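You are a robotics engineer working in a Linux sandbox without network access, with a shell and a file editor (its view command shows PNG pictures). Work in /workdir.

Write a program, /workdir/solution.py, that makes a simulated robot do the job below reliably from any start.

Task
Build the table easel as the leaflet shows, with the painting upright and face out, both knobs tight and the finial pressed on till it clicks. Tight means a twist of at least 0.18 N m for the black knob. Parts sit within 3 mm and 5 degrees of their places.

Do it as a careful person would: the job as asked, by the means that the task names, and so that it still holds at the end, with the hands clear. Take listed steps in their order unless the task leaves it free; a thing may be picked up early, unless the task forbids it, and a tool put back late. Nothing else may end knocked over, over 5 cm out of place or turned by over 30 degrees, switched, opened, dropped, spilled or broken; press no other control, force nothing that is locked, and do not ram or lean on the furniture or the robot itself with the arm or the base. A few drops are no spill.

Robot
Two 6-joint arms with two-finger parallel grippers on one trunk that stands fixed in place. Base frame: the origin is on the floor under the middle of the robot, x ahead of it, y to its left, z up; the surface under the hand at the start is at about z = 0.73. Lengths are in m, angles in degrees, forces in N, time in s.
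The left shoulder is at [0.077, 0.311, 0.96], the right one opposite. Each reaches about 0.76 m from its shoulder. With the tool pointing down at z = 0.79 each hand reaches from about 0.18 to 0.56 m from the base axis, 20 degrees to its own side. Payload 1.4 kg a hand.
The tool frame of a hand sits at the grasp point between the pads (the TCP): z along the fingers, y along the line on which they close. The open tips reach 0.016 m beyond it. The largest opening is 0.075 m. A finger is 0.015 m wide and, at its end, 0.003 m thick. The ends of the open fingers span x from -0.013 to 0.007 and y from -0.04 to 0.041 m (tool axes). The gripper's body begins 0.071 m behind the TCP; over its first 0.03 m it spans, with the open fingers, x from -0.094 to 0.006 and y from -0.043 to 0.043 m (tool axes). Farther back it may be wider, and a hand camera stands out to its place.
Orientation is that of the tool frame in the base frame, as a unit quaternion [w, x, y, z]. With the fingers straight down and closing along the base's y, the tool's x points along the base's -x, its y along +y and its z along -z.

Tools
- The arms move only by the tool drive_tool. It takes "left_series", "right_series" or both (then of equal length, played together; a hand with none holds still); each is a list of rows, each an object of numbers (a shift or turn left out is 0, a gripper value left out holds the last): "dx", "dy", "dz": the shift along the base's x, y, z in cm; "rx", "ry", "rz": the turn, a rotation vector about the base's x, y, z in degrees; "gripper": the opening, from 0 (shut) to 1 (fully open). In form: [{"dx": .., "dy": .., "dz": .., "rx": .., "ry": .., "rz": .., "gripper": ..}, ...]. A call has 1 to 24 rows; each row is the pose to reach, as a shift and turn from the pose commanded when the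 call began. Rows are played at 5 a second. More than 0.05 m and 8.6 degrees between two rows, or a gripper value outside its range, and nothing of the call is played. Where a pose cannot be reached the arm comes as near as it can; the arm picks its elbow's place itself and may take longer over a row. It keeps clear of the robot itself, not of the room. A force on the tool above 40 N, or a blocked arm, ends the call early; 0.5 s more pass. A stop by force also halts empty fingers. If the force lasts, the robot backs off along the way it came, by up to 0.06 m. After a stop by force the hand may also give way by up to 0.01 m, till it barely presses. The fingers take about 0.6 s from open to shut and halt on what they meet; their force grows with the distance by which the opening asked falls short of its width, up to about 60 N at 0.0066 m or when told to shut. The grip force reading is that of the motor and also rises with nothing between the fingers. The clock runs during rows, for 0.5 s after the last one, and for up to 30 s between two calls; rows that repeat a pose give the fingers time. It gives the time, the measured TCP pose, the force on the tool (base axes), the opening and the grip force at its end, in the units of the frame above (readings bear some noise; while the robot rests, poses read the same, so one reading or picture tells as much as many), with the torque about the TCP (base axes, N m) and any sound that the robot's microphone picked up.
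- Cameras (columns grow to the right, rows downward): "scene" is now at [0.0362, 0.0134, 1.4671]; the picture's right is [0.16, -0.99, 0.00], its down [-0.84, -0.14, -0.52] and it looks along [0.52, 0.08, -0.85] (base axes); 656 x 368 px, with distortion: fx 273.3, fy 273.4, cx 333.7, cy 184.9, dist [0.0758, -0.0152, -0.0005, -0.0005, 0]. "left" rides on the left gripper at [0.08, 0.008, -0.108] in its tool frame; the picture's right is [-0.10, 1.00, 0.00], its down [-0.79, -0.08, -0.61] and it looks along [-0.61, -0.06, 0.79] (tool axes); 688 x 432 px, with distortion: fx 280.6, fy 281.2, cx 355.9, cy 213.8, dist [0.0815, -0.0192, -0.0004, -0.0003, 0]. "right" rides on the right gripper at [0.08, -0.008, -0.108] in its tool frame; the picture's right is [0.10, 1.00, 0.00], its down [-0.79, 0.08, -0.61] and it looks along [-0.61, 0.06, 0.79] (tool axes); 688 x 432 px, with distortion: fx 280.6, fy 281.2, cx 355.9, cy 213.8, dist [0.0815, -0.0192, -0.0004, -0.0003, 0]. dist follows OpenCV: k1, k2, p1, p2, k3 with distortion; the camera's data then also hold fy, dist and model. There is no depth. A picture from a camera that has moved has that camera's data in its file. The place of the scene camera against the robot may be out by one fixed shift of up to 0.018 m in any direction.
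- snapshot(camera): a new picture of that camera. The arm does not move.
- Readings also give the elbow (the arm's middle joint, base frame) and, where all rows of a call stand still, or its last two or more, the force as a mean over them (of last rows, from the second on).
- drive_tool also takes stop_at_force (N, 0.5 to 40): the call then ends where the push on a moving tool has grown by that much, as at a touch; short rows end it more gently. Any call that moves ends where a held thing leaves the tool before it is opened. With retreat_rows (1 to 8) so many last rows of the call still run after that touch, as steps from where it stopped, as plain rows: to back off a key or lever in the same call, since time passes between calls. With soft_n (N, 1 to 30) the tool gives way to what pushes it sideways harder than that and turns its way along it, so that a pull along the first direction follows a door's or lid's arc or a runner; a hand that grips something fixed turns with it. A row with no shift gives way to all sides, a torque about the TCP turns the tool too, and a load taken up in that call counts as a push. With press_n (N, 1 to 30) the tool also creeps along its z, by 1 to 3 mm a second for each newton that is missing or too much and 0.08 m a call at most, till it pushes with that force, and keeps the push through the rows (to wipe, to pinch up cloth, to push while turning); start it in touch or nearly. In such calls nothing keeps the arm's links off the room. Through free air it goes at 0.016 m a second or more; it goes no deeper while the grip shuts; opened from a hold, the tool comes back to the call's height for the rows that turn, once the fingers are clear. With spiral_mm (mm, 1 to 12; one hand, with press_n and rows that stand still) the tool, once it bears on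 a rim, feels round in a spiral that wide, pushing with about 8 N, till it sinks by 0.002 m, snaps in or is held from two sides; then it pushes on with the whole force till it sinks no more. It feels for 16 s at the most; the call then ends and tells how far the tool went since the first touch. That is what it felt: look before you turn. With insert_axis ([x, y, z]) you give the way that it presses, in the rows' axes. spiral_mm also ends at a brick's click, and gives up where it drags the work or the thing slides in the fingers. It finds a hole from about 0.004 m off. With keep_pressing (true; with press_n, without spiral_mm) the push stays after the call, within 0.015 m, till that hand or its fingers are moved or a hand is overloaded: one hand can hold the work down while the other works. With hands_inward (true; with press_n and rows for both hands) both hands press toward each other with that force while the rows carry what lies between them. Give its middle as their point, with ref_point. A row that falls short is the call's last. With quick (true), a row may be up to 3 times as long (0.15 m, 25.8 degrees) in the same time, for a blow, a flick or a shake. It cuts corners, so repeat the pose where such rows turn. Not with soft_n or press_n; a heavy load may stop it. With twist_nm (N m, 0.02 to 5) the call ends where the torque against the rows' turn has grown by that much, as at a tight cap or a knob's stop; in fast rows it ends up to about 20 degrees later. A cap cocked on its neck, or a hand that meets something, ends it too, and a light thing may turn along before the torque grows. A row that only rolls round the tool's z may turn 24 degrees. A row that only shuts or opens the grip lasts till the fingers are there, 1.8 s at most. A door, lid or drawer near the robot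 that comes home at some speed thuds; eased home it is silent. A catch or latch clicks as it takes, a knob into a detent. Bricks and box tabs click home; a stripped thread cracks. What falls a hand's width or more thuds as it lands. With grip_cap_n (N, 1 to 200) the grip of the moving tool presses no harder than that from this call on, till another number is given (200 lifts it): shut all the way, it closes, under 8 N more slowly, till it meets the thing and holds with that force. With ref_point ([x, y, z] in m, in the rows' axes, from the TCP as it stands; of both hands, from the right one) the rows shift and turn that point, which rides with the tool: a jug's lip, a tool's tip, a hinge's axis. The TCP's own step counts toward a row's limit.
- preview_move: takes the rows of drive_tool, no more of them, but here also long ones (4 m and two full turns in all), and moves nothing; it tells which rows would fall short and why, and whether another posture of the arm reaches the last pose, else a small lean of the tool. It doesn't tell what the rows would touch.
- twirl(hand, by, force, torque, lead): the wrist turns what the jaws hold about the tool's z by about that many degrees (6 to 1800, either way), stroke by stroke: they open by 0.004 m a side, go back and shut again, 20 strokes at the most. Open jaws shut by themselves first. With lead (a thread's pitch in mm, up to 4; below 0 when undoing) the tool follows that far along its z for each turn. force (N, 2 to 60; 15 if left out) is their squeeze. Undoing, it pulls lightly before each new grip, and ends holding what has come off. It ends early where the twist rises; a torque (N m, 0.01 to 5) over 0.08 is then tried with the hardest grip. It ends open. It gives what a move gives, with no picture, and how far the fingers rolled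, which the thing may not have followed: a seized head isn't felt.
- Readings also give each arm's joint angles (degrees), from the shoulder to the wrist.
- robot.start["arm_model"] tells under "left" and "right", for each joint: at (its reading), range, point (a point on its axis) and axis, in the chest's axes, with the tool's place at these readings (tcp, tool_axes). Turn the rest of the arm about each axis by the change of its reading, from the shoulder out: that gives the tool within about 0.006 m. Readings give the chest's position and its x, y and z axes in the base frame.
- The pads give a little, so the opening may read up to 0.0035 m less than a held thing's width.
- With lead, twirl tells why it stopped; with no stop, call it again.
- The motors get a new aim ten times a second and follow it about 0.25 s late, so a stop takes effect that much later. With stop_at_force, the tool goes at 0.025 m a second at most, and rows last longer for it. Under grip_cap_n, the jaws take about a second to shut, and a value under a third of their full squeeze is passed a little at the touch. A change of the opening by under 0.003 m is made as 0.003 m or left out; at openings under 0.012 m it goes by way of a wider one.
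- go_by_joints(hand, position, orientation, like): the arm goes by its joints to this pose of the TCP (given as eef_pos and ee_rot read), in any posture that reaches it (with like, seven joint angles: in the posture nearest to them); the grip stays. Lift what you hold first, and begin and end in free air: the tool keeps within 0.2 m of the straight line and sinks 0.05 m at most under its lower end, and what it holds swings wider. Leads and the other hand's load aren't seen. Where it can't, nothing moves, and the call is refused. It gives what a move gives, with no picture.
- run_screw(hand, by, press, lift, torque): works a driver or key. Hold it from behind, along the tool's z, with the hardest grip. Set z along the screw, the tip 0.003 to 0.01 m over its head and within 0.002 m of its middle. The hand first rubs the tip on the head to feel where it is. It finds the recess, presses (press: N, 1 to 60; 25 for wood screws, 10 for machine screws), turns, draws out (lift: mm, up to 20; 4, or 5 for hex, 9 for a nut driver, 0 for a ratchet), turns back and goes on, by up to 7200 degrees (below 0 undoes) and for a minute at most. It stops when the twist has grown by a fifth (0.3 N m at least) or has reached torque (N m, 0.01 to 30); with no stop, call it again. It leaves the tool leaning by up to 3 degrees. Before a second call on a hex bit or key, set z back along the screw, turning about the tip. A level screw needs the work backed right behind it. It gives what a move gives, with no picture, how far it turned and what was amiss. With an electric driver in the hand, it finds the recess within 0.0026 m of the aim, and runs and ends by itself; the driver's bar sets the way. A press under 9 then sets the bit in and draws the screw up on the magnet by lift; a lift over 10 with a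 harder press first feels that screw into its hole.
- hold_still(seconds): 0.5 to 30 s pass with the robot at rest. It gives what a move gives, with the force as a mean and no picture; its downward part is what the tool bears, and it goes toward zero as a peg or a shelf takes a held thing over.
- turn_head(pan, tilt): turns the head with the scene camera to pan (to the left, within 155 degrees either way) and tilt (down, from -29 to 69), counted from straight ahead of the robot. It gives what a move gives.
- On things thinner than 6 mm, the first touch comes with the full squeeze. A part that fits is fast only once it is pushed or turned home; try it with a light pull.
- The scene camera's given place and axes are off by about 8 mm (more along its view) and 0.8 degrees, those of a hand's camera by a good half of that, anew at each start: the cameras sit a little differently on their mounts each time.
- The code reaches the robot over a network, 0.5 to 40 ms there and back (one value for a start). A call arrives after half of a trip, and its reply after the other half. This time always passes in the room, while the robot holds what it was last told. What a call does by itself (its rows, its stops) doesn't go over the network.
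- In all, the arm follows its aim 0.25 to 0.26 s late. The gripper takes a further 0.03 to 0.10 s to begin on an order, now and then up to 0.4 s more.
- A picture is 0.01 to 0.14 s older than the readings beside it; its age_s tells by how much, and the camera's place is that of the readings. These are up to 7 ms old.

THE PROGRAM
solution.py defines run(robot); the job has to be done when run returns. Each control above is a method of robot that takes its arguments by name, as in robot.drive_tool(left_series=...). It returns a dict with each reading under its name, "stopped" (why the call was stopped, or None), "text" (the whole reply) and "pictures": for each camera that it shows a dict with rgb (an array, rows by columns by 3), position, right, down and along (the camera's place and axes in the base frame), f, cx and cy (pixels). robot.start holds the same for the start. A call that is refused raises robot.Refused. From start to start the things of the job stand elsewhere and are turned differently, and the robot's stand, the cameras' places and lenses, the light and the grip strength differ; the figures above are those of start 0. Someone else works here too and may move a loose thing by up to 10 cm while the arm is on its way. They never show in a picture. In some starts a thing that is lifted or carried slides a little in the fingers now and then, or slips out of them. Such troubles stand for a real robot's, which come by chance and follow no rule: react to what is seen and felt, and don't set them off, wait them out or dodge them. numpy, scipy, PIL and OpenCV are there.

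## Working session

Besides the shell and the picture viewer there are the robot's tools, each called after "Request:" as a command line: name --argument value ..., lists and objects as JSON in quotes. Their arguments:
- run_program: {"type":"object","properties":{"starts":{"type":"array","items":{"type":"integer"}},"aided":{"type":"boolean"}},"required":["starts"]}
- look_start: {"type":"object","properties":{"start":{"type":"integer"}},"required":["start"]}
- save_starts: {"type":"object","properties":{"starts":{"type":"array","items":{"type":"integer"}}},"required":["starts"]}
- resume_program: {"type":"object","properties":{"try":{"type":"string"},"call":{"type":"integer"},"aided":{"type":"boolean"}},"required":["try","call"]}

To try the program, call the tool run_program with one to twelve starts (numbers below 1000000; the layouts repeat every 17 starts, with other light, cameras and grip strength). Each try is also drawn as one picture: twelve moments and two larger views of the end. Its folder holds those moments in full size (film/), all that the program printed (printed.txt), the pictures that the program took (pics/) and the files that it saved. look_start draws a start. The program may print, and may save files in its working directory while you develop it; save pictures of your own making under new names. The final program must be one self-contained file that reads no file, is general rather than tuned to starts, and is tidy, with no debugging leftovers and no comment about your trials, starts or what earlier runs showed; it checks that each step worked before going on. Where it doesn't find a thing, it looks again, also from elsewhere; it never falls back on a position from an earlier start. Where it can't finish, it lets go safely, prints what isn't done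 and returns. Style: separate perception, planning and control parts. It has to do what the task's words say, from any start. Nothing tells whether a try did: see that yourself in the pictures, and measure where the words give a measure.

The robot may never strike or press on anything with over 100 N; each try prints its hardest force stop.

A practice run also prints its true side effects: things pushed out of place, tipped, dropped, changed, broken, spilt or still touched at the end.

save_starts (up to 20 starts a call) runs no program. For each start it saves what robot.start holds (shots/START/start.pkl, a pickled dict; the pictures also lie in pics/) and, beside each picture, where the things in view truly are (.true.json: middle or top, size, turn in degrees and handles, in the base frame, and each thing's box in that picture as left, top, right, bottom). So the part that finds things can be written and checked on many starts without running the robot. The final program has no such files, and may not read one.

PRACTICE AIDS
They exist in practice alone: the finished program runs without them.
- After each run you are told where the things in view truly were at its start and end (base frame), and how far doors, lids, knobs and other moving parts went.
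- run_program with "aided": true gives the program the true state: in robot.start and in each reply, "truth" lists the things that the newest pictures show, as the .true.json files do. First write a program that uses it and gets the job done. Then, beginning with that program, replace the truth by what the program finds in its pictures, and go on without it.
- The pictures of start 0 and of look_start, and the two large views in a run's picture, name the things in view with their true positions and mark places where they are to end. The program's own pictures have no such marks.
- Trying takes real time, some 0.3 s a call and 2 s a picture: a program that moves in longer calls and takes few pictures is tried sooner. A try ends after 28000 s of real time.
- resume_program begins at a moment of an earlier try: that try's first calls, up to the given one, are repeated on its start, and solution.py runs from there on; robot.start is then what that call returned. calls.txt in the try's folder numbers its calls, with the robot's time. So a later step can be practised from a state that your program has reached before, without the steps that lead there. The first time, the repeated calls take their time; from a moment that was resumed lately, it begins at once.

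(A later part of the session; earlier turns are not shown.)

Request:
run_program --starts '[0]' --aided true

```text
start 0: the program ran to its end; ended at 7 s after 14 calls; force stops 0; side effects: none; picture: runs/002_start0/film.png
truly, at the start (base frame, m): easel base middle [0.535, 0.11, 0.756], turned -178.0 degrees; easel upright middle [0.531, 0.245, 0.752], turned -91.0 degrees; stop peg middle [0.433, -0.109, 0.749], turned -90.0 degrees; brass collar middle [0.539, -0.242, 0.74], turned -20.0 degrees; easel upright middle [0.532, 0.299, 0.752], turned -91.0 degrees; stop peg middle [0.433, -0.159, 0.749], turned -90.0 degrees; brass collar middle [0.565, -0.194, 0.74], turned -63.0 degrees; easel mast middle [0.534, 0.355, 0.752], turned -91.0 degrees; easel ledge middle [0.539, 0.519, 0.754], turned 26.0 degrees; top rail middle [0.529, 0.418, 0.751], turned -1.0 degrees; landscape painting middle [0.533, -0.309, 0.791], turned 180.0 degrees; canvas holder middle [0.63, -0.139, 0.746], turned 90.0 degrees; black knob middle [0.592, -0.267, 0.744], turned -49.0 degrees; black knob middle [0.436, -0.248, 0.744], turned -159.0 degrees; walnut finial middle [0.399, -0.396, 0.741], turned 69.0 degrees; red team shirt middle [0.516, -0.489, 0.765], its own corners (two of the hem, then the upper outer ends) [[0.436, -0.483, 0.732], [0.515, -0.463, 0.731], [0.534, -0.587, 0.731], [0.456, -0.416, 0.733]], the middle of its top edge [0.608, -0.541, 0.732], 18% lying open
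truly, at the end (base frame, m): easel base middle [0.535, 0.11, 0.756], turned -178.0 degrees; easel upright middle [0.531, 0.245, 0.752], turned -91.0 degrees; stop peg middle [0.433, -0.109, 0.749], turned -90.0 degrees; brass collar middle [0.539, -0.242, 0.74], turned -20.0 degrees; easel upright middle [0.532, 0.299, 0.752], turned -91.0 degrees; stop peg middle [0.433, -0.159, 0.749], turned -90.0 degrees; brass collar middle [0.565, -0.194, 0.74], turned -63.0 degrees; easel mast middle [0.534, 0.355, 0.752], turned -91.0 degrees; top rail middle [0.529, 0.418, 0.751], turned -1.0 degrees; landscape painting middle [0.533, -0.309, 0.791], turned 180.0 degrees; canvas holder middle [0.63, -0.139, 0.746], turned 90.0 degrees; black knob middle [0.592, -0.267, 0.744], turned -49.0 degrees; black knob middle [0.436, -0.248, 0.744], turned -159.0 degrees; walnut finial middle [0.399, -0.396, 0.741], turned 69.0 degrees; red team shirt middle [0.516, -0.489, 0.765], its own corners (two of the hem, then the upper outer ends) [[0.436, -0.483, 0.732], [0.515, -0.463, 0.731], [0.534, -0.587, 0.731], [0.456, -0.416, 0.733]], the middle of its top edge [0.608, -0.541, 0.732], 18% lying open; ribbed parts board middle [0.528, 0.373, 0.737], turned -91.0 degrees
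, 'right_wrist_force', 'right_torque', 'right_grip_width', 'right_finger_force', 'right_joint angles', 'right_elbow', 'chest position', 'chest axes', 'head pan, tilt', 'truth', 'pictures'])
taken
clock: 6.0
left_eef_pos: [0.5945, 0.3471, 0.8955]
left_ee_rot: [0.553, -0.033, 0.832, 0.021]
left_wrist_force: [-0.2, 2.8, 2.7]
left_torque: [-0.07, 0.14, 0.07]
left_grip_width: 0.075
left_finger_force: 0.0
left_joint angles: [-5.3, 27.4, 0.0, 117.3, -31.9, 89.2, -0.3]
left_elbow: [0.201, 0.3128, 1.1939]
right_eef_pos: [0.3188, -0.5288, 0.956]
right_ee_rot: [0.0, 0.007, 1.0, -0.01]
right_wrist_force: [-0.4, 0.1, 1.0]
right_torque: [-0.01, 0.01, 0.03]
right_grip_width: 0.075
right_finger_force: 0.1
right_joint angles: [-36.8, 23.3, 0.0, 81.9, 74.1, 91.0, -35.9]
right_elbow: [0.16, -0.3741, 1.2022]
chest position: [-0.0001, -0.0001, 0.96]
chest axes: [[1.0, 0.0001, 0.0], [-0.0001, 1.0, 0.0], [0.0, 0.0, 1.0]]
head pan, tilt: [9.3, 58.5]
dict_keys(['stopped', 'text', 'clock', 'left_eef_pos', 'left_ee_rot', 'left_wrist_force', 'left_torque', 'left_grip_width', 'left_finger_force', 'left_joint angles', 'left_elbow', 'right_eef_pos', 'right_ee_rot', 'right_wrist_force', 'right_torque', 'right_grip_width', 'right_finger_force', 'right_joint angles', 'right_elbow', 'chest position', 'chest axes', 'head pan, tilt', 'truth', 'pictures'])
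taken
clock: 6.9
left_eef_pos: [0.5953, 0.1636, 0.9085]
left_ee_rot: [0.58, 0.029, 0.814, -0.025]
left_wrist_force: [-8.7, 1.4, 1.7]
left_torque: [0.0, -0.11, -0.07]
left_grip_width: 0.075
left_finger_force: 0.1
left_joint angles: [17.7, 29.3, 0.0, 114.3, -34.1, 102.5, 4.7]
left_elbow: [0.202, 0.255, 1.1901]
right_eef_pos: [0.3186, -0.5291, 0.956]
right_ee_rot: [0.0, 0.008, 1.0, -0.01]
right_wrist_force: [0.0, 0.0, -0.1]
right_torque: [-0.03, -0.03, -0.01]
right_grip_width: 0.075
right_finger_force: 0.1
right_joint angles: [-36.8, 23.3, 0.0, 81.9, 74.1, 91.0, -35.9]
right_elbow: [0.1599, -0.3752, 1.2019]
chest position: [-0.0001, -0.0002, 0.96]
chest axes: [[1.0, 0.0, 0.0], [0.0, 1.0, 0.0001], [0.0, -0.0001, 1.0]]
head pan, tilt: [9.3, 58.5]
dict_keys(['stopped', 'text', 'clock', 'left_eef_pos', 'left_ee_rot', 'left_wrist_force', 'left_torque', 'left_grip_width', 'left_finger_force', 'left_joint angles', 'left_elbow', 'right_eef_pos', 'right_ee_rot', 'right_wrist_force', 'right_torque', 'right_grip_width', 'right_finger_force', 'right_joint angles', 'right_elbow', 'chest position', 'chest axes', 'head pan, tilt', 'truth', 'pictures'])
taken
```

```bash
cd /workdir; ls -R runs/002_start0; head -c 6000 runs/002_start0/printed.txt; cat runs/002_start0/calls.txt; grep -E "left_eef_pos|left_ee_rot|refused" runs/002_start0/printed.txt | grep -v dict_keys
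```

```text
runs/002_start0:
calls.txt
film
film.png
pics
printed.txt
solution.py

runs/002_start0/film:
00_0s.png
01_0s.png
02_0s.png
03_6s.png
04_6s.png
05_6s.png
06_6s.png
07_6s.png
08_6s.png
09_7s.png
10_7s.png
11_7s.png

runs/002_start0/pics:
000_left.json
000_left.png
000_right.json
000_right.png
000_scene.json
000_scene.png
002_left.json
002_left.png
004_left.json
004_left.png
006_left.json
006_left.png
008_left.json
008_left.png
010_left.json
010_left.png
013_left.json
013_left.png
015_left.json
015_left.png
['Refused', 'start']
dict_keys(['stopped', 'text', 'clock', 'left_eef_pos', 'left_ee_rot', 'left_wrist_force', 'left_torque', 'left_grip_width', 'left_finger_force', 'left_joint angles', 'left_elbow', 'right_eef_pos', 'right_ee_rot', 'right_wrist_force', 'right_torque', 'right_grip_width', 'right_finger_force', 'right_joint angles', 'right_elbow', 'chest position', 'chest axes', 'head pan, tilt', 'truth', 'pictures', 'arm_model'])
[{'name': 'easel base', 'centre': [0.535, 0.11, 0.756], 'size': [0.2, 0.17, 0.051], 'yaw': -178.0, 'tilt': 0, 'foot_top_z': [0.73, 0.781]}, {'name': 'easel upright', 'centre': [0.531, 0.245, 0.752], 'size': [0.022, 0.016, 0.25], 'yaw': -91.0, 'tilt': 90, 'foot_top_z': [0.744, 0.76]}, {'name': 'stop peg', 'centre': [0.433, -0.109, 0.749], 'size': [0.01, 0.01, 0.048], 'yaw': -90.0, 'tilt': 90, 'foot_top_z': [0.743, 0.755]}, {'name': 'brass collar', 'centre': [0.539, -0.242, 0.74], 'size': [0.02, 0.02, 0.009], 'yaw': -20.0, 'tilt': 0, 'foot_top_z': [0.736, 0.745]}, {'name': 'easel upright', 'centre': [0.532, 0.299, 0.752], 'size': [0.022, 0.016, 0.25], 'yaw': -91.0, 'tilt': 90, 'foot_top_z': [0.744, 0.76]}, {'name': 'stop peg', 'centre': [0.433, -0.159, 0.749], 'size': [0.01, 0.01, 0.048], 'yaw': -90.0, 'tilt': 90, 'foot_top_z': [0.743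, 0.755]}, {'name': 'brass collar', 'centre': [0.565, -0.194, 0.74], 'size': [0.02, 0.02, 0.009], 'yaw': -63.0, 'tilt': 0, 'foot_top_z': [0.736, 0.745]}, {'name': 'easel mast', 'centre': [0.534, 0.355, 0.752], 'size': [0.026, 0.016, 0.252], 'yaw': -91.0, 'tilt': 90, 'foot_top_z': [0.744, 0.76]}, {'name': 'easel ledge', 'centre': [0.539, 0.519, 0.754], 'size': [0.188, 0.05, 0.021], 'yaw': 26.0, 'tilt': 0, 'foot_top_z': [0.744, 0.765]}, {'name': 'top rail', 'centre': [0.529, 0.418, 0.751], 'size': [0.172, 0.032, 0.014], 'yaw': -1.0, 'tilt': 0, 'foot_top_z': [0.744, 0.758]}, {'name': 'landscape painting', 'centre': [0.533, -0.309, 0.791], 'size': [0.17, 0.016, 0.11], 'yaw': 180.0, 'tilt': 0, 'foot_top_z': [0.736, 0.846]}, {'name': 'canvas holder', 'centre': [0.63, -0.139, 0.746], 'size': [0.048, 0.05, 0.02], 'yaw': 90.0, 'tilt': 180, 'foot_top_z': [0.736, 0.756]}, {'name': 'black knob', 'centre': [0.592, -0.267, 0.744], 'size': [0.028, 0.028, 0.016], 'yaw': -49.0, 'tilt': 0, 'foot_top_z': [0.736, 0.752]}, {'name': 'black knob', 'centre': [0.436, -0.248, 0.744], 'size': [0.028, 0.028, 0.016], 'yaw': -159.0, 'tilt': 0, 'foot_top_z': [0.736, 0.752]}, {'name': 'walnut finial', 'centre': [0.399, -0.396, 0.741], 'size': [0.024, 0.024, 0.037], 'yaw': 69.0, 'tilt': 81, 'foot_top_z': [0.723, 0.759]}, {'name': 'red team shirt', 'centre': [0.516, -0.489, 0.765], 'corners': [[0.526, -0.602, 0.74], [0.624, -0.548, 0.734], [0.538, -0.399, 0.742], [0.407, -0.421, 0.733]], 'top_z': 0.859, 'own_corners': [[0.436, -0.483, 0.732], [0.515, -0.463, 0.731], [0.534, -0.587, 0.731], [0.456, -0.416, 0.733]], 'lies_open': 0.18, 'neck': [0.608, -0.541, 0.732]}]
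clock: 1.2
left_eef_pos: [0.5401, 0.2462, 0.9999]
left_ee_rot: [0.477, 0.029, 0.878, -0.001]
left_wrist_force: [1.4, -0.5, 3.4]
left_torque: [0.01, 0.12, -0.11]
left_grip_width: 0.075
left_finger_force: 0.1
left_joint angles: [8.0, 8.6, 0.0, 107.4, 7.0, 95.1, 1.4]
left_elbow: [0.1189, 0.292, 1.221]
right_eef_pos: [0.3185, -0.5293, 0.956]
right_ee_rot: [0.0, 0.008, 1.0, -0.01]
right_wrist_force: [0.4, 0.3, -0.2]
right_torque: [0.02, 0.04, -0.02]
right_grip_width: 0.075
right_finger_force: 0.0
right_joint angles: [-36.8, 23.3, 0.0, 81.9, 74.1, 91.0, -35.9]
right_elbow: [0.16, -0.375, 1.202]
chest position: [-0.0001, -0.0001, 0.96]
chest axes: [[1.0, -0.0001, 0.0], [0.0001, 1.0, 0.0], [0.0, 0.0, 1.0]]
head pan, tilt: [9.3, 58.5]
dict_keys(['stopped', 'text', 'clock', 'left_eef_pos', 'left_ee_rot', 'left_wrist_force', 'left_torque', 'left_grip_width', 'left_finger_force', 'left_joint angles', 'left_elbow', 'right_eef_pos', 'right_ee_rot', 'right_wrist_force', 'right_torque', 'right_grip_width', 'right_finger_force', 'right_joint angles', 'right_elbow', 'chest position', 'chest axes', 'head pan, tilt', 'truth', 'pictures'])
taken
clock: 2.1
left_eef_pos: [0.6289, 0.3379, 1.0098]
left_ee_rot: [0.554, -0.021, 0.832, 0.01]
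left_wrist_force: [-8.9, 0.6, -1.0]
left_torque: [-0.13, 0.15, 0.03]
left_grip_width: 0.075
left_finger_force: 0.0
left_joint angles: [-4.3, 22.4, 0.0, 95.3, -5.0, 88.3, -0.3]
left_elbow: [0.18, 0.3088, 1.2042]
right_eef_pos: [0.3186, -0.5291, 0.956]
right_ee_rot: [0.0, 0.008, 1.0, -0.01]
right_wrist_force: [-0.4, -1.3, 0.6]
right_torque: [0.01, 0.04, 0.01]
right_grip_width: 0.075
right_finger_force: 0.0
right_joint angles: [-36.8, 23.3, 0.0, 81.9, 74.1, 91.0, -35.9]
right_elbow: [0.16, -0.375, 1.202]
chest position: [-0.0001, 0.0, 0.96]
chest axes: [[1.0, 0.0, 0.0], [0.0, 1.0, -0.0001], [0.0, 0.0001, 1.0]]
head pan, tilt: [9.3, 58.5]
dict_keys(['stopped', 'text', 'clock', 'left_eef_pos', 'left_ee_rot', 'left_wrist_force', 'left_torque', 'left_grip_width', 'left_finger_force', 'left_joint angles', 'left_elbow', 'right_eef_pos', 'right_ee_rot', 'right_wrist_force', 'right_torque', 'right_grip_width', 'right_finger_force', 'right_joint angles', 'right_elbow', 'chest position', 'chest axes', 'head pan, tilt', 'truth', 'pictures'])
taken
clock: 3.1
left_eef_pos: [0.6328, 0.1606, 1.0251]
left_ee_rot: [0.577, 0.033, 0.816, -0.025]
left_wrist_force: [-10.6, 1.2, -2.1]
left_torque: [0.06, -0.12, -0.1]
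left_grip_width: 0.075
left_finger_force: 0.1
left_joint angles: [16.4, 25.3, 0.0, 90.3, -5.8, 100.9, 4.1]
left_elbow: [0.1871, 0.262, 1.1989]
right_eef_pos: [0.3185, -0.5292, 0.956]
right_ee_rot: [0.0, 0.008, 1.0, -0.01]
right_wrist_force: [0.3, 0.0, 0.7]
right_torque: [0.0, -0.02, -0.03]
right_grip_width: 0.075
right_finger_force: 0.2
right_joint angles: [-36.8, 23.3, 0.0, 81.9, 74.1, 91.0, -35.9]
right_elbow: [0.16, -0.375, 1.202]
chest position: [-0.0001, -0.0002, 0.96]
chest axes: [[1.0, 0.0, 0.0], [0.0, 1.0, 0.0001], [0.0, -0.0001, 1.0]]
head pan, tilt: [9.3, 58.5]
dict_keys(['stopped', 'text', 'cloc1 1.2 s go_by_joints
2 1.2 s snapshot
3 2.1 s go_by_joints
4 2.1 s snapshot
5 3.1 s go_by_joints
6 3.1 s snapshot
7 4.0 s go_by_joints
8 4.0 s snapshot
9 5.0 s go_by_joints
10 5.0 s snapshot
11 6.0 s go_by_joints
12 6.0 s snapshot
13 6.9 s go_by_joints
14 6.9 s snapshot
left_eef_pos: [0.5401, 0.2462, 0.9999]
left_ee_rot: [0.477, 0.029, 0.878, -0.001]
left_eef_pos: [0.6289, 0.3379, 1.0098]
left_ee_rot: [0.554, -0.021, 0.832, 0.01]
left_eef_pos: [0.6328, 0.1606, 1.0251]
left_ee_rot: [0.577, 0.033, 0.816, -0.025]
left_eef_pos: [0.6129, 0.3489, 0.9386]
left_ee_rot: [0.539, -0.034, 0.841, 0.021]
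left_eef_pos: [0.6148, 0.1617, 0.97]
left_ee_rot: [0.58, 0.03, 0.813, -0.025]
left_eef_pos: [0.5945, 0.3471, 0.8955]
left_ee_rot: [0.553, -0.033, 0.832, 0.021]
left_eef_pos: [0.5953, 0.1636, 0.9085]
left_ee_rot: [0.58, 0.029, 0.814, -0.025]
```

View /workdir/runs/002_start0/film.png

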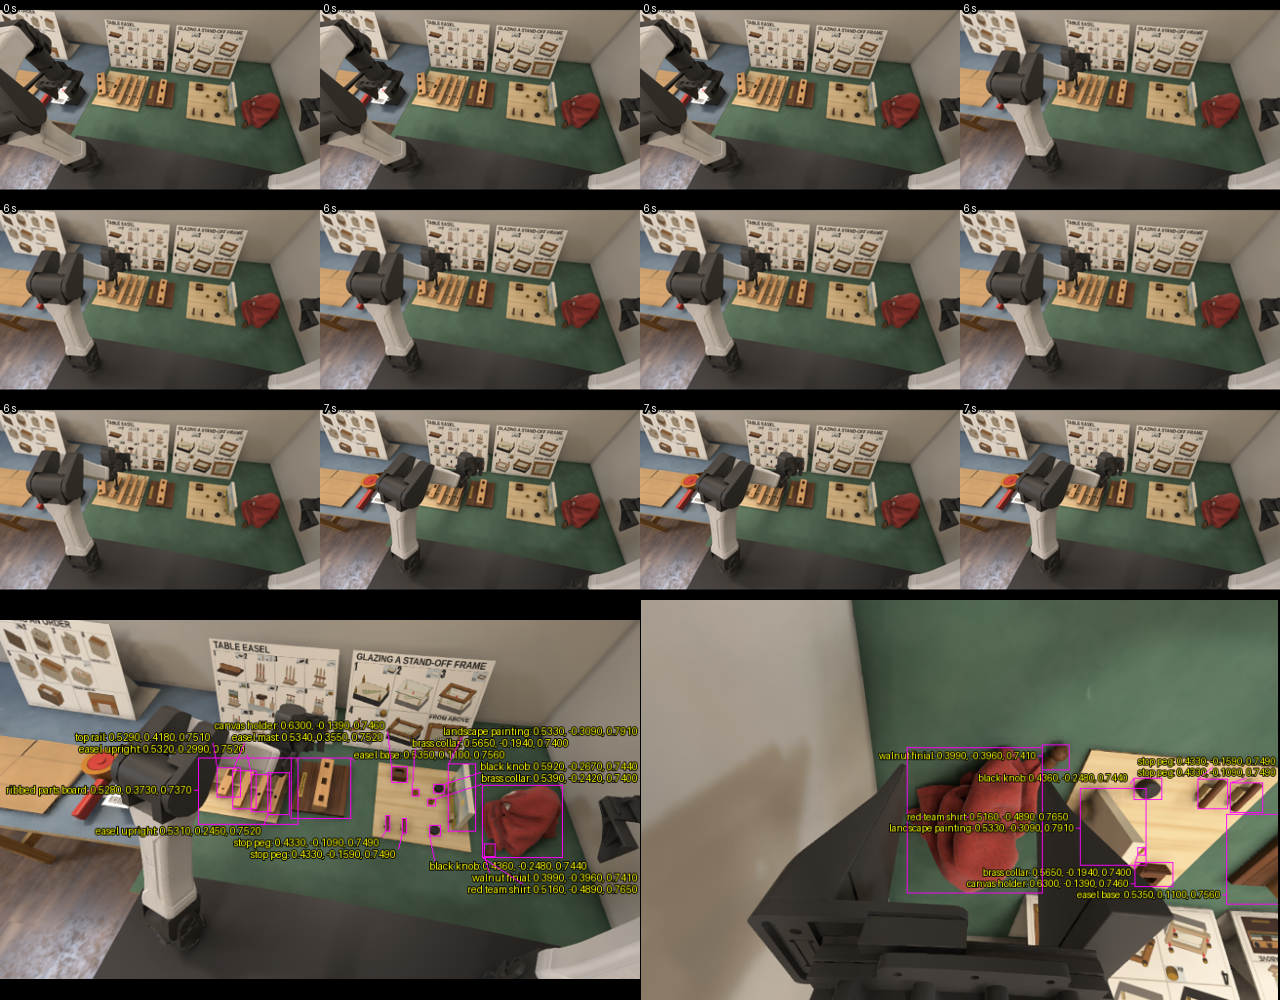

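```bash
cd /workdir; python3 -c "
import cv2,numpy as np
ims=[cv2.rotate(cv2.imread(f'runs/002_start0/pics/{n}_left.png'),cv2.ROTATE_180) for n in ['002','004','006','008','010','013']]
cv2.imwrite('/tmp/a.png',np.vstack([np.hstack(ims[i*2:i*2+2]) for i in range(3)]))
"
```

```text
(no output)
```

View /tmp/a.png

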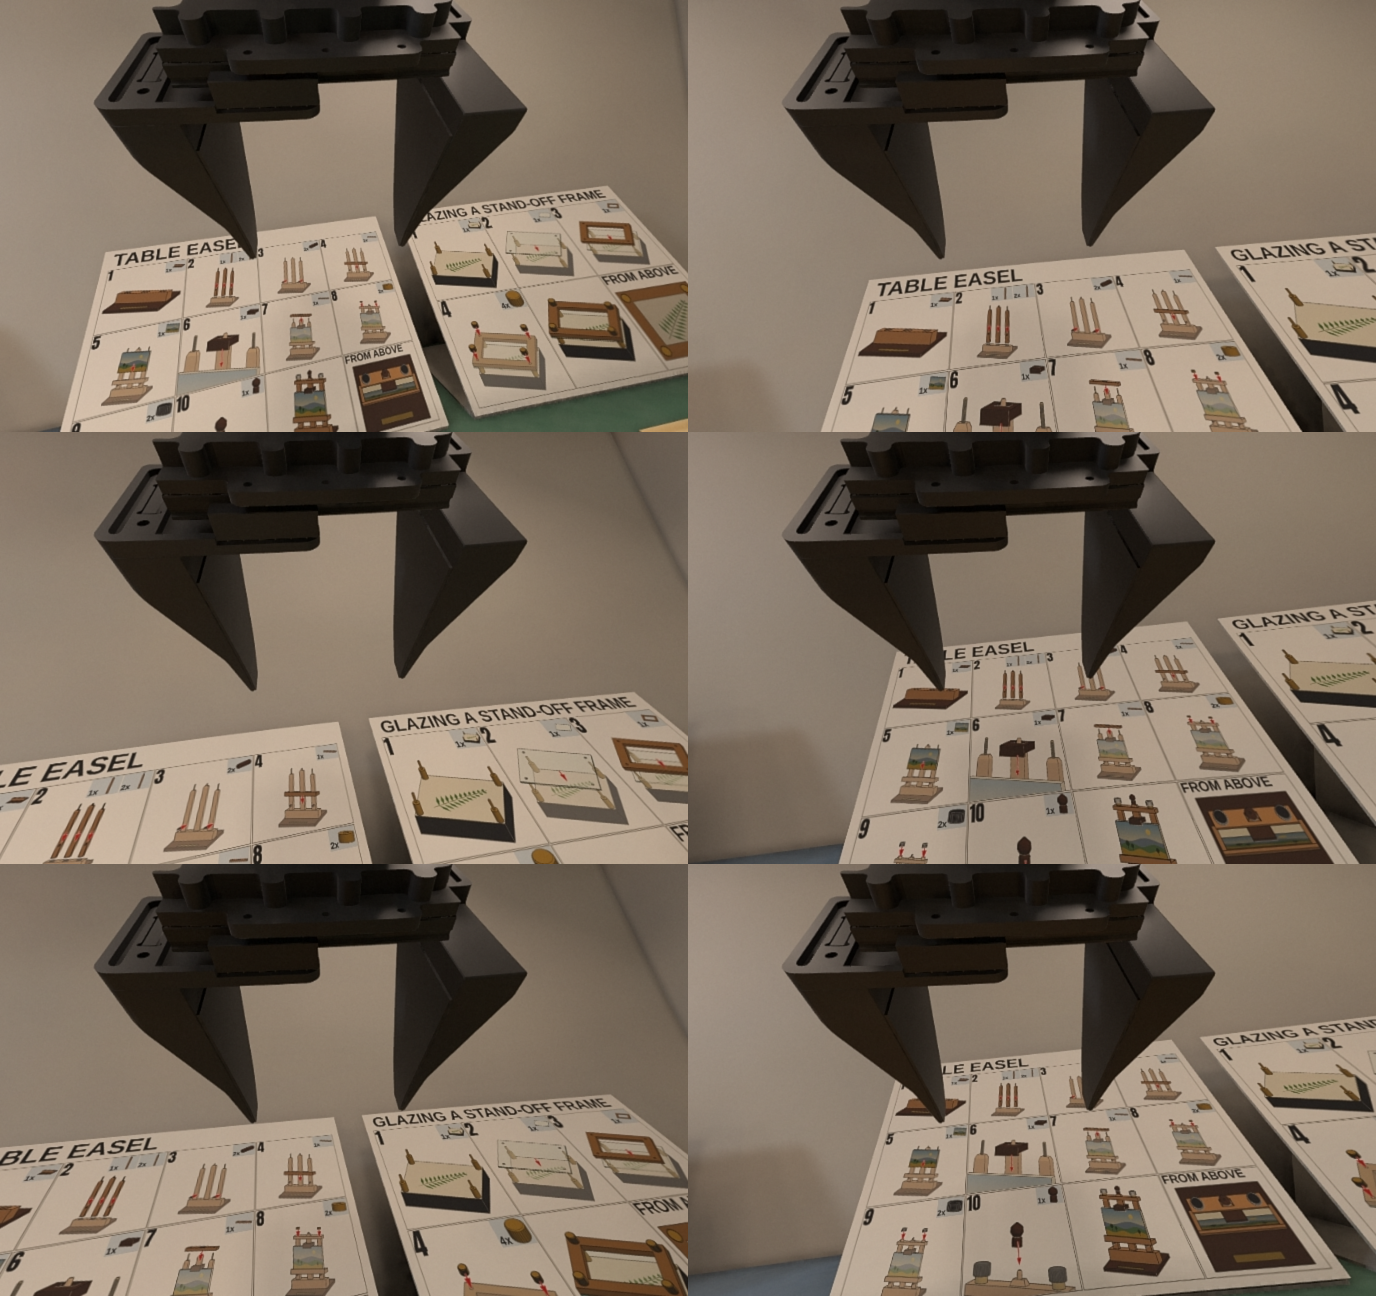

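```bash
cd /workdir; cat > dev/util.py <<'EOF'
import json,cv2,numpy as np,pickle
def load(path):
    c=json.load(open(path+'.json')); c['rgb']=cv2.imread(path+'.png')[:,:,::-1].copy(); return c
def KD(c): return np.array([[c['f'],0,c['cx']],[0,c['fy'],c['cy']],[0,0,1.]]),np.array(c['dist'],float)
def Rc(c): return np.array([c['right'],c['down'],c['along']]).T
def ray(c,uv):
    K,D=KD(c); n=cv2.undistortPoints(np.array(uv,float).reshape(-1,1,2),K,D).reshape(-1,2)
    d=np.c_[n,np.ones(len(n))]@Rc(c).T; return d/np.linalg.norm(d,axis=1)[:,None]
def onz(c,uv,z):
    d=ray(c,uv); p=np.array(c['position']); return p+d*((z-p[2])/d[:,2])[:,None]
def proj(c,P):
    K,D=KD(c); q=(np.atleast_2d(P)-np.array(c['position']))@Rc(c)
    return cv2.projectPoints(q,np.zeros(3),np.zeros(3),K,D)[0].reshape(-1,2)
def tri(obs):
    A=np.zeros((3,3));b=np.zeros(3)
    for c,uv in obs:
        d=ray(c,uv)[0];M=np.eye(3)-np.outer(d,d);A+=M;b+=M@np.array(c['position'])
    return np.linalg.solve(A,b)
EOF
cd dev; python3 -c "
from util import *
s=load('../runs/002_start0/pics/000_scene')
print(onz(s,[(224,121),(345,126)],0.73))
l=load('../runs/002_start0/pics/002_left')
f=lambda u,v:(687-u,431-v)
print(tri([(s,(214,18)),(l,f(106,252))]),tri([(s,(348,29)),(l,f(376,217))]))
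"
```

```text
[[0.68569075 0.52188966 0.73      ]
 [0.73552935 0.08578793 0.73      ]]
[0.8246851  0.50701552 1.00932123] [0.85861765 0.1188512  1.01306498]
```

```bash
cd /workdir; cat > solution.py <<'EOF'
import numpy as np
from scipy.spatial.transform import Rotation as Rot
def quat(R):
    q=Rot.from_matrix(R).as_quat(); return [float(q[3]),float(q[0]),float(q[1]),float(q[2])]
D=np.diag([-1.,1,-1])
def go(robot,h,p,pitch,yaw=0):
    R=Rot.from_euler('z',yaw,degrees=True).as_matrix()@Rot.from_euler('y',-pitch,degrees=True).as_matrix()@D
    try:
        r=robot.go_by_joints(hand=h,position=[float(v) for v in p],orientation=quat(R))
        r=robot.hold_still(seconds=0.5)
        print(p,r[h+'_eef_pos'])
        r=robot.snapshot(camera=h)
    except robot.Refused as e:
        print('refused',e)
def run(robot):
    go(robot,'left',(0.6,0.42,1.0),45)
    for z,x in [(0.975,0.765),(0.895,0.73),(0.825,0.69)]:
        for y in [0.455,0.36,0.265,0.17]:
            go(robot,'left',(x+(0.3-y)*0.1,y,z),45 if z>0.85 else 35)
        go(robot,'left',(0.6,0.3,z),45)
    for p in [(0.5,0.5,0.85),(0.5,0.42,0.83),(0.6,0.46,0.83),(0.5,0.3,0.82),(0.58,0.3,0.82),(0.66,0.3,0.82),(0.52,0.11,0.85),(0.6,0.11,0.85)]:
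        go(robot,'left',p,0 if p[0]<0.62 else 10)
    go(robot,'left',(0.3,0.45,1.0),0)
    go(robot,'right',(0.45,-0.2,0.95),0)
    for p in [(0.45,-0.14,0.80),(0.45,-0.22,0.80),(0.55,-0.2,0.81),(0.6,-0.2,0.81),(0.62,-0.14,0.81),(0.4,-0.2,0.9),(0.40,-0.38,0.88),(0.40,-0.38,0.81)]:
        go(robot,'right',p,0 if p[0]<0.58 else 10)
    go(robot,'right',(0.40,-0.38,0.95),0)
    go(robot,'right',(0.5,-0.15,0.95),0)
    go(robot,'right',(0.53,-0.2,0.82),20,-80)
    go(robot,'right',(0.5,-0.15,0.95),0)
    go(robot,'right',(0.5,-0.38,0.95),0,70)
EOF
```

```text
(no output)
```

Request:
run_program --starts '[0]' --aided true

```text
start 0: the program ran to its end; ended at 36 s after 73 calls; force stops 0; side effects: none; picture: runs/003_start0/film.png
truly, at the start (base frame, m): easel base middle [0.535, 0.11, 0.756], turned -178.0 degrees; easel upright middle [0.531, 0.245, 0.752], turned -91.0 degrees; stop peg middle [0.433, -0.109, 0.749], turned -90.0 degrees; brass collar middle [0.539, -0.242, 0.74], turned -20.0 degrees; easel upright middle [0.532, 0.299, 0.752], turned -91.0 degrees; stop peg middle [0.433, -0.159, 0.749], turned -90.0 degrees; brass collar middle [0.565, -0.194, 0.74], turned -63.0 degrees; easel mast middle [0.534, 0.355, 0.752], turned -91.0 degrees; easel ledge middle [0.539, 0.519, 0.754], turned 26.0 degrees; top rail middle [0.529, 0.418, 0.751], turned -1.0 degrees; landscape painting middle [0.533, -0.309, 0.791], turned 180.0 degrees; canvas holder middle [0.63, -0.139, 0.746], turned 90.0 degrees; black knob middle [0.592, -0.267, 0.744], turned -49.0 degrees; black knob middle [0.436, -0.248, 0.744], turned -159.0 degrees; walnut finial middle [0.399, -0.396, 0.741], turned 69.0 degrees; red team shirt middle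 [0.516, -0.489, 0.765], its own corners (two of the hem, then the upper outer ends) [[0.436, -0.483, 0.732], [0.515, -0.463, 0.731], [0.534, -0.587, 0.731], [0.456, -0.416, 0.733]], the middle of its top edge [0.608, -0.541, 0.732], 18% lying open
truly, at the end (base frame, m): easel base middle [0.535, 0.11, 0.756], turned -178.0 degrees; easel upright middle [0.531, 0.245, 0.752], turned -91.0 degrees; stop peg middle [0.433, -0.109, 0.749], turned -90.0 degrees; brass collar middle [0.539, -0.242, 0.74], turned -20.0 degrees; easel upright middle [0.532, 0.299, 0.752], turned -91.0 degrees; stop peg middle [0.433, -0.159, 0.749], turned -90.0 degrees; brass collar middle [0.565, -0.194, 0.74], turned -63.0 degrees; easel mast middle [0.534, 0.355, 0.752], turned -91.0 degrees; easel ledge middle [0.539, 0.519, 0.754], turned 26.0 degrees; top rail middle [0.529, 0.418, 0.751], turned -1.0 degrees; landscape painting middle [0.533, -0.309, 0.791], turned -180.0 degrees; canvas holder middle [0.63, -0.139, 0.746], turned 90.0 degrees; black knob middle [0.592, -0.267, 0.744], turned -49.0 degrees; black knob middle [0.436, -0.248, 0.744], turned -159.0 degrees; walnut finial middle [0.399, -0.396, 0.741], turned 69.0 degrees; red team shirt middle [0.516, -0.489, 0.765], its own corners (two of the hem, then the upper outer ends) [[0.436, -0.483, 0.732], [0.515, -0.463, 0.731], [0.534, -0.587, 0.731], [0.456, -0.416, 0.733]], the middle of its top edge [0.608, -0.541, 0.732], 18% lying open
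(0.6, 0.42, 1.0) [0.5935, 0.416, 0.998]
refused it found no way there; nothing moved
refused it found no way there; nothing moved
refused it found no way there; nothing moved
refused it found no way there; nothing moved
(0.6, 0.3, 0.975) [0.5991, 0.2963, 0.9612]
refused it found no way there; nothing moved
refused it found no way there; nothing moved
refused it found no way there; nothing moved
refused it found no way there; nothing moved
(0.6, 0.3, 0.895) [0.6, 0.2967, 0.9057]
refused it found no way there; nothing moved
(0.6839999999999999, 0.36, 0.825) [0.6858, 0.3602, 0.8296]
refused it found no way there; nothing moved
refused it found no way there; nothing moved
(0.6, 0.3, 0.825) [0.5952, 0.3009, 0.8084]
refused it found no way there; nothing moved
(0.5, 0.42, 0.83) [0.5015, 0.4229, 0.8358]
refused it found no way there; nothing moved
(0.5, 0.3, 0.82) [0.4945, 0.2985, 0.8088]
refused it found no way there; nothing moved
refused it found no way there; nothing moved
refused it found no way there; nothing moved
refused it found no way there; nothing moved
(0.3, 0.45, 1.0) [0.3039, 0.453, 1.0047]
(0.45, -0.2, 0.95) [0.4479, -0.1987, 0.9543]
(0.45, -0.14, 0.8) [0.446, -0.1383, 0.798]
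(0.45, -0.22, 0.8) [0.4465, -0.2222, 0.7895]
refused it found no way there; nothing moved
refused it found no way there; nothing moved
refused it found no way there; nothing moved
(0.4, -0.2, 0.9) [0.4064, -0.1983, 0.9046]
(0.4, -0.38, 0.88) [0.4012, -0.3827, 0.8854]
(0.4, -0.38, 0.81) [0.3997, -0.3828, 0.8139]
(0.4, -0.38, 0.95) [0.4006, -0.3823, 0.95]
refused it found no way there; nothing moved
(0.53, -0.2, 0.82) [0.526, -0.1945, 0.826]
refused it found no way there; nothing moved
(0.5, -0.38, 0.95) [0.5009, -0.3819, 0.9389]
```

```bash
cd /workdir; ls runs/003_start0/pics/*.png | tr '\n' ' '; python3 -c "
import cv2,numpy as np,glob
fs=sorted(glob.glob('runs/003_start0/pics/*.png'))[3:]
ims=[]
for f in fs:
    im=cv2.rotate(cv2.imread(f),cv2.ROTATE_180); cv2.putText(im,f.split('/')[-1],(5,20),0,0.6,(0,255,255),1); ims.append(im)
while len(ims)%6: ims.append(ims[0]*0)
for k in range(len(ims)//6):
    cv2.imwrite(f'/tmp/a{k}.png',np.vstack([np.hstack(ims[k*6+i*2:k*6+i*2+2]) for i in range(3)]))
"
```

```text
runs/003_start0/pics/000_left.png runs/003_start0/pics/000_right.png runs/003_start0/pics/000_scene.png runs/003_start0/pics/003_left.png runs/003_start0/pics/010_left.png runs/003_start0/pics/018_left.png runs/003_start0/pics/022_left.png runs/003_start0/pics/027_left.png runs/003_start0/pics/032_left.png runs/003_start0/pics/036_left.png runs/003_start0/pics/044_left.png runs/003_start0/pics/047_right.png runs/003_start0/pics/051_right.png runs/003_start0/pics/054_right.png runs/003_start0/pics/060_right.png runs/003_start0/pics/064_right.png runs/003_start0/pics/067_right.png runs/003_start0/pics/070_right.png runs/003_start0/pics/075_right.png runs/003_start0/pics/079_right.png 
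```

View /tmp/a0.png

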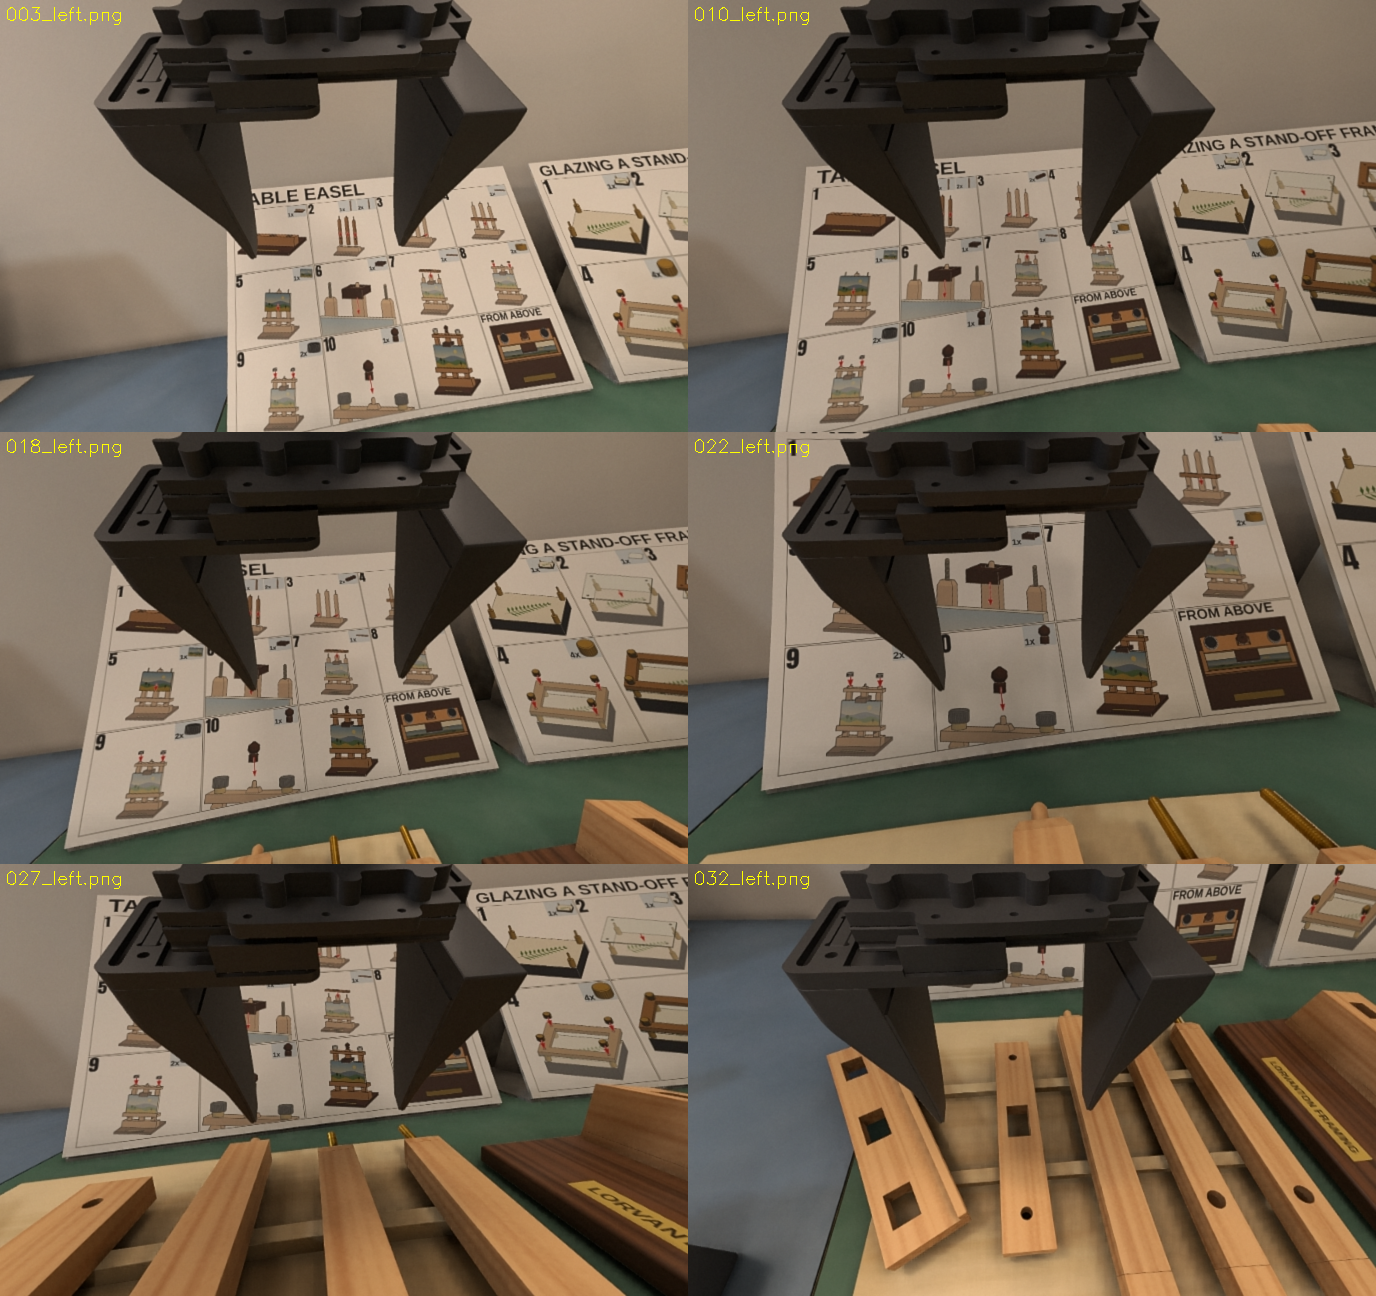

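View /tmp/a1.png

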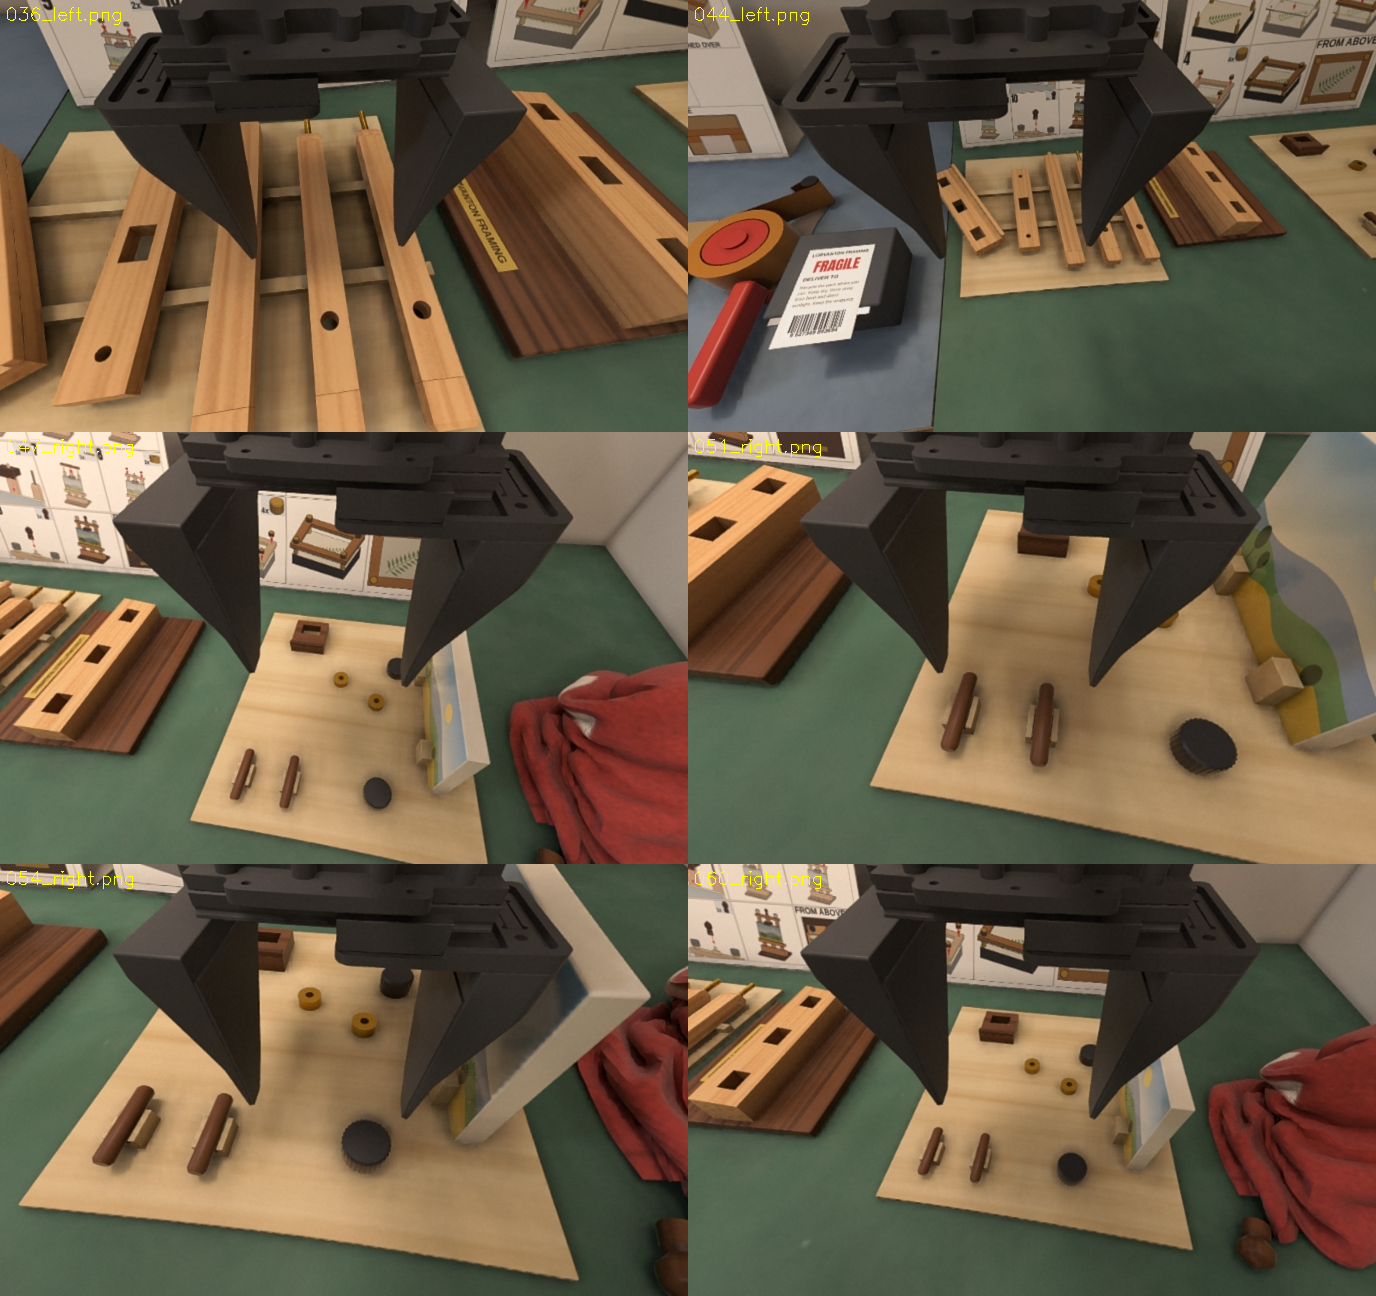

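```bash
cd /workdir/dev; cat > kin0.py <<'EOF'
import pickle,numpy as np
from scipy.spatial.transform import Rotation as Rot
np.set_printoptions(precision=4,suppress=True,linewidth=160)
for h in ['left','right']:
  Ps=[];As=[];T=[];TR=[]
  for s in range(17):
    m=pickle.load(open(f'../shots/{s}/start.pkl','rb'))['arm_model'][h]
    P=np.array(m['point']);A=np.array(m['axis']);t=np.array(m['tcp']);R=np.array(m['tool_axes']).T
    for j in range(7):
        if j==2: continue
        Q=Rot.from_rotvec(A[j]/np.linalg.norm(A[j])*np.radians(-m['at'][j])).as_matrix()
        p=P[j].copy()
        P[j+1:]=(P[j+1:]-p)@Q.T+p;A[j+1:]=A[j+1:]@Q.T;t=Q@(t-p)+p;R=Q@R
    Ps.append(P);As.append(A);T.append(t);TR.append(R)
  print(h);print(np.c_[np.mean(Ps,0),np.mean(As,0),np.std(Ps,0)]);print(np.mean(T,0),np.std(T,0));print(np.mean(TR,0),np.std(TR,0).max())
EOF
python3 kin0.py
```

```text
left
[[ 0.06    0.3    -0.0409  0.      0.     -1.      0.      0.      0.    ]
 [ 0.08    0.3    -0.     -0.      1.      0.      0.      0.      0.    ]
 [ 0.08    0.3    -0.      0.      0.      0.      0.      0.      0.    ]
 [ 0.08    0.3     0.264  -0.      1.      0.      0.      0.      0.    ]
 [ 0.02    0.3     0.509  -0.      1.      0.      0.0001  0.      0.    ]
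 [-0.0195  0.3     0.583  -1.     -0.      0.      0.0001  0.      0.0001]
 [ 0.02    0.2647  0.583  -0.      1.     -0.      0.0001  0.      0.0001]]
[0.064  0.1337 0.583 ] [0.0001 0.     0.0001]
[[ 1.  0.  0.]
 [ 0. -0. -1.]
 [-0.  1.  0.]] 0.00011869725460538076
right
[[ 0.06   -0.3    -0.0409  0.      0.      1.      0.      0.      0.    ]
 [ 0.08   -0.3    -0.     -0.      1.      0.      0.      0.      0.    ]
 [ 0.08   -0.3    -0.      0.      0.      0.      0.      0.      0.    ]
 [ 0.08   -0.3     0.264  -0.      1.     -0.      0.      0.      0.    ]
 [ 0.02   -0.3     0.509  -0.      1.     -0.      0.0001  0.      0.0001]
 [-0.0195 -0.3     0.583   1.      0.      0.      0.0001  0.      0.0001]
 [ 0.02   -0.2647  0.583  -0.      1.     -0.      0.0001  0.      0.0001]]
[ 0.064  -0.1337  0.583 ] [0.0001 0.     0.0001]
[[ 1.  0. -0.]
 [ 0. -0.  1.]
 [ 0. -1. -0.]] 0.00011010457459481277
```

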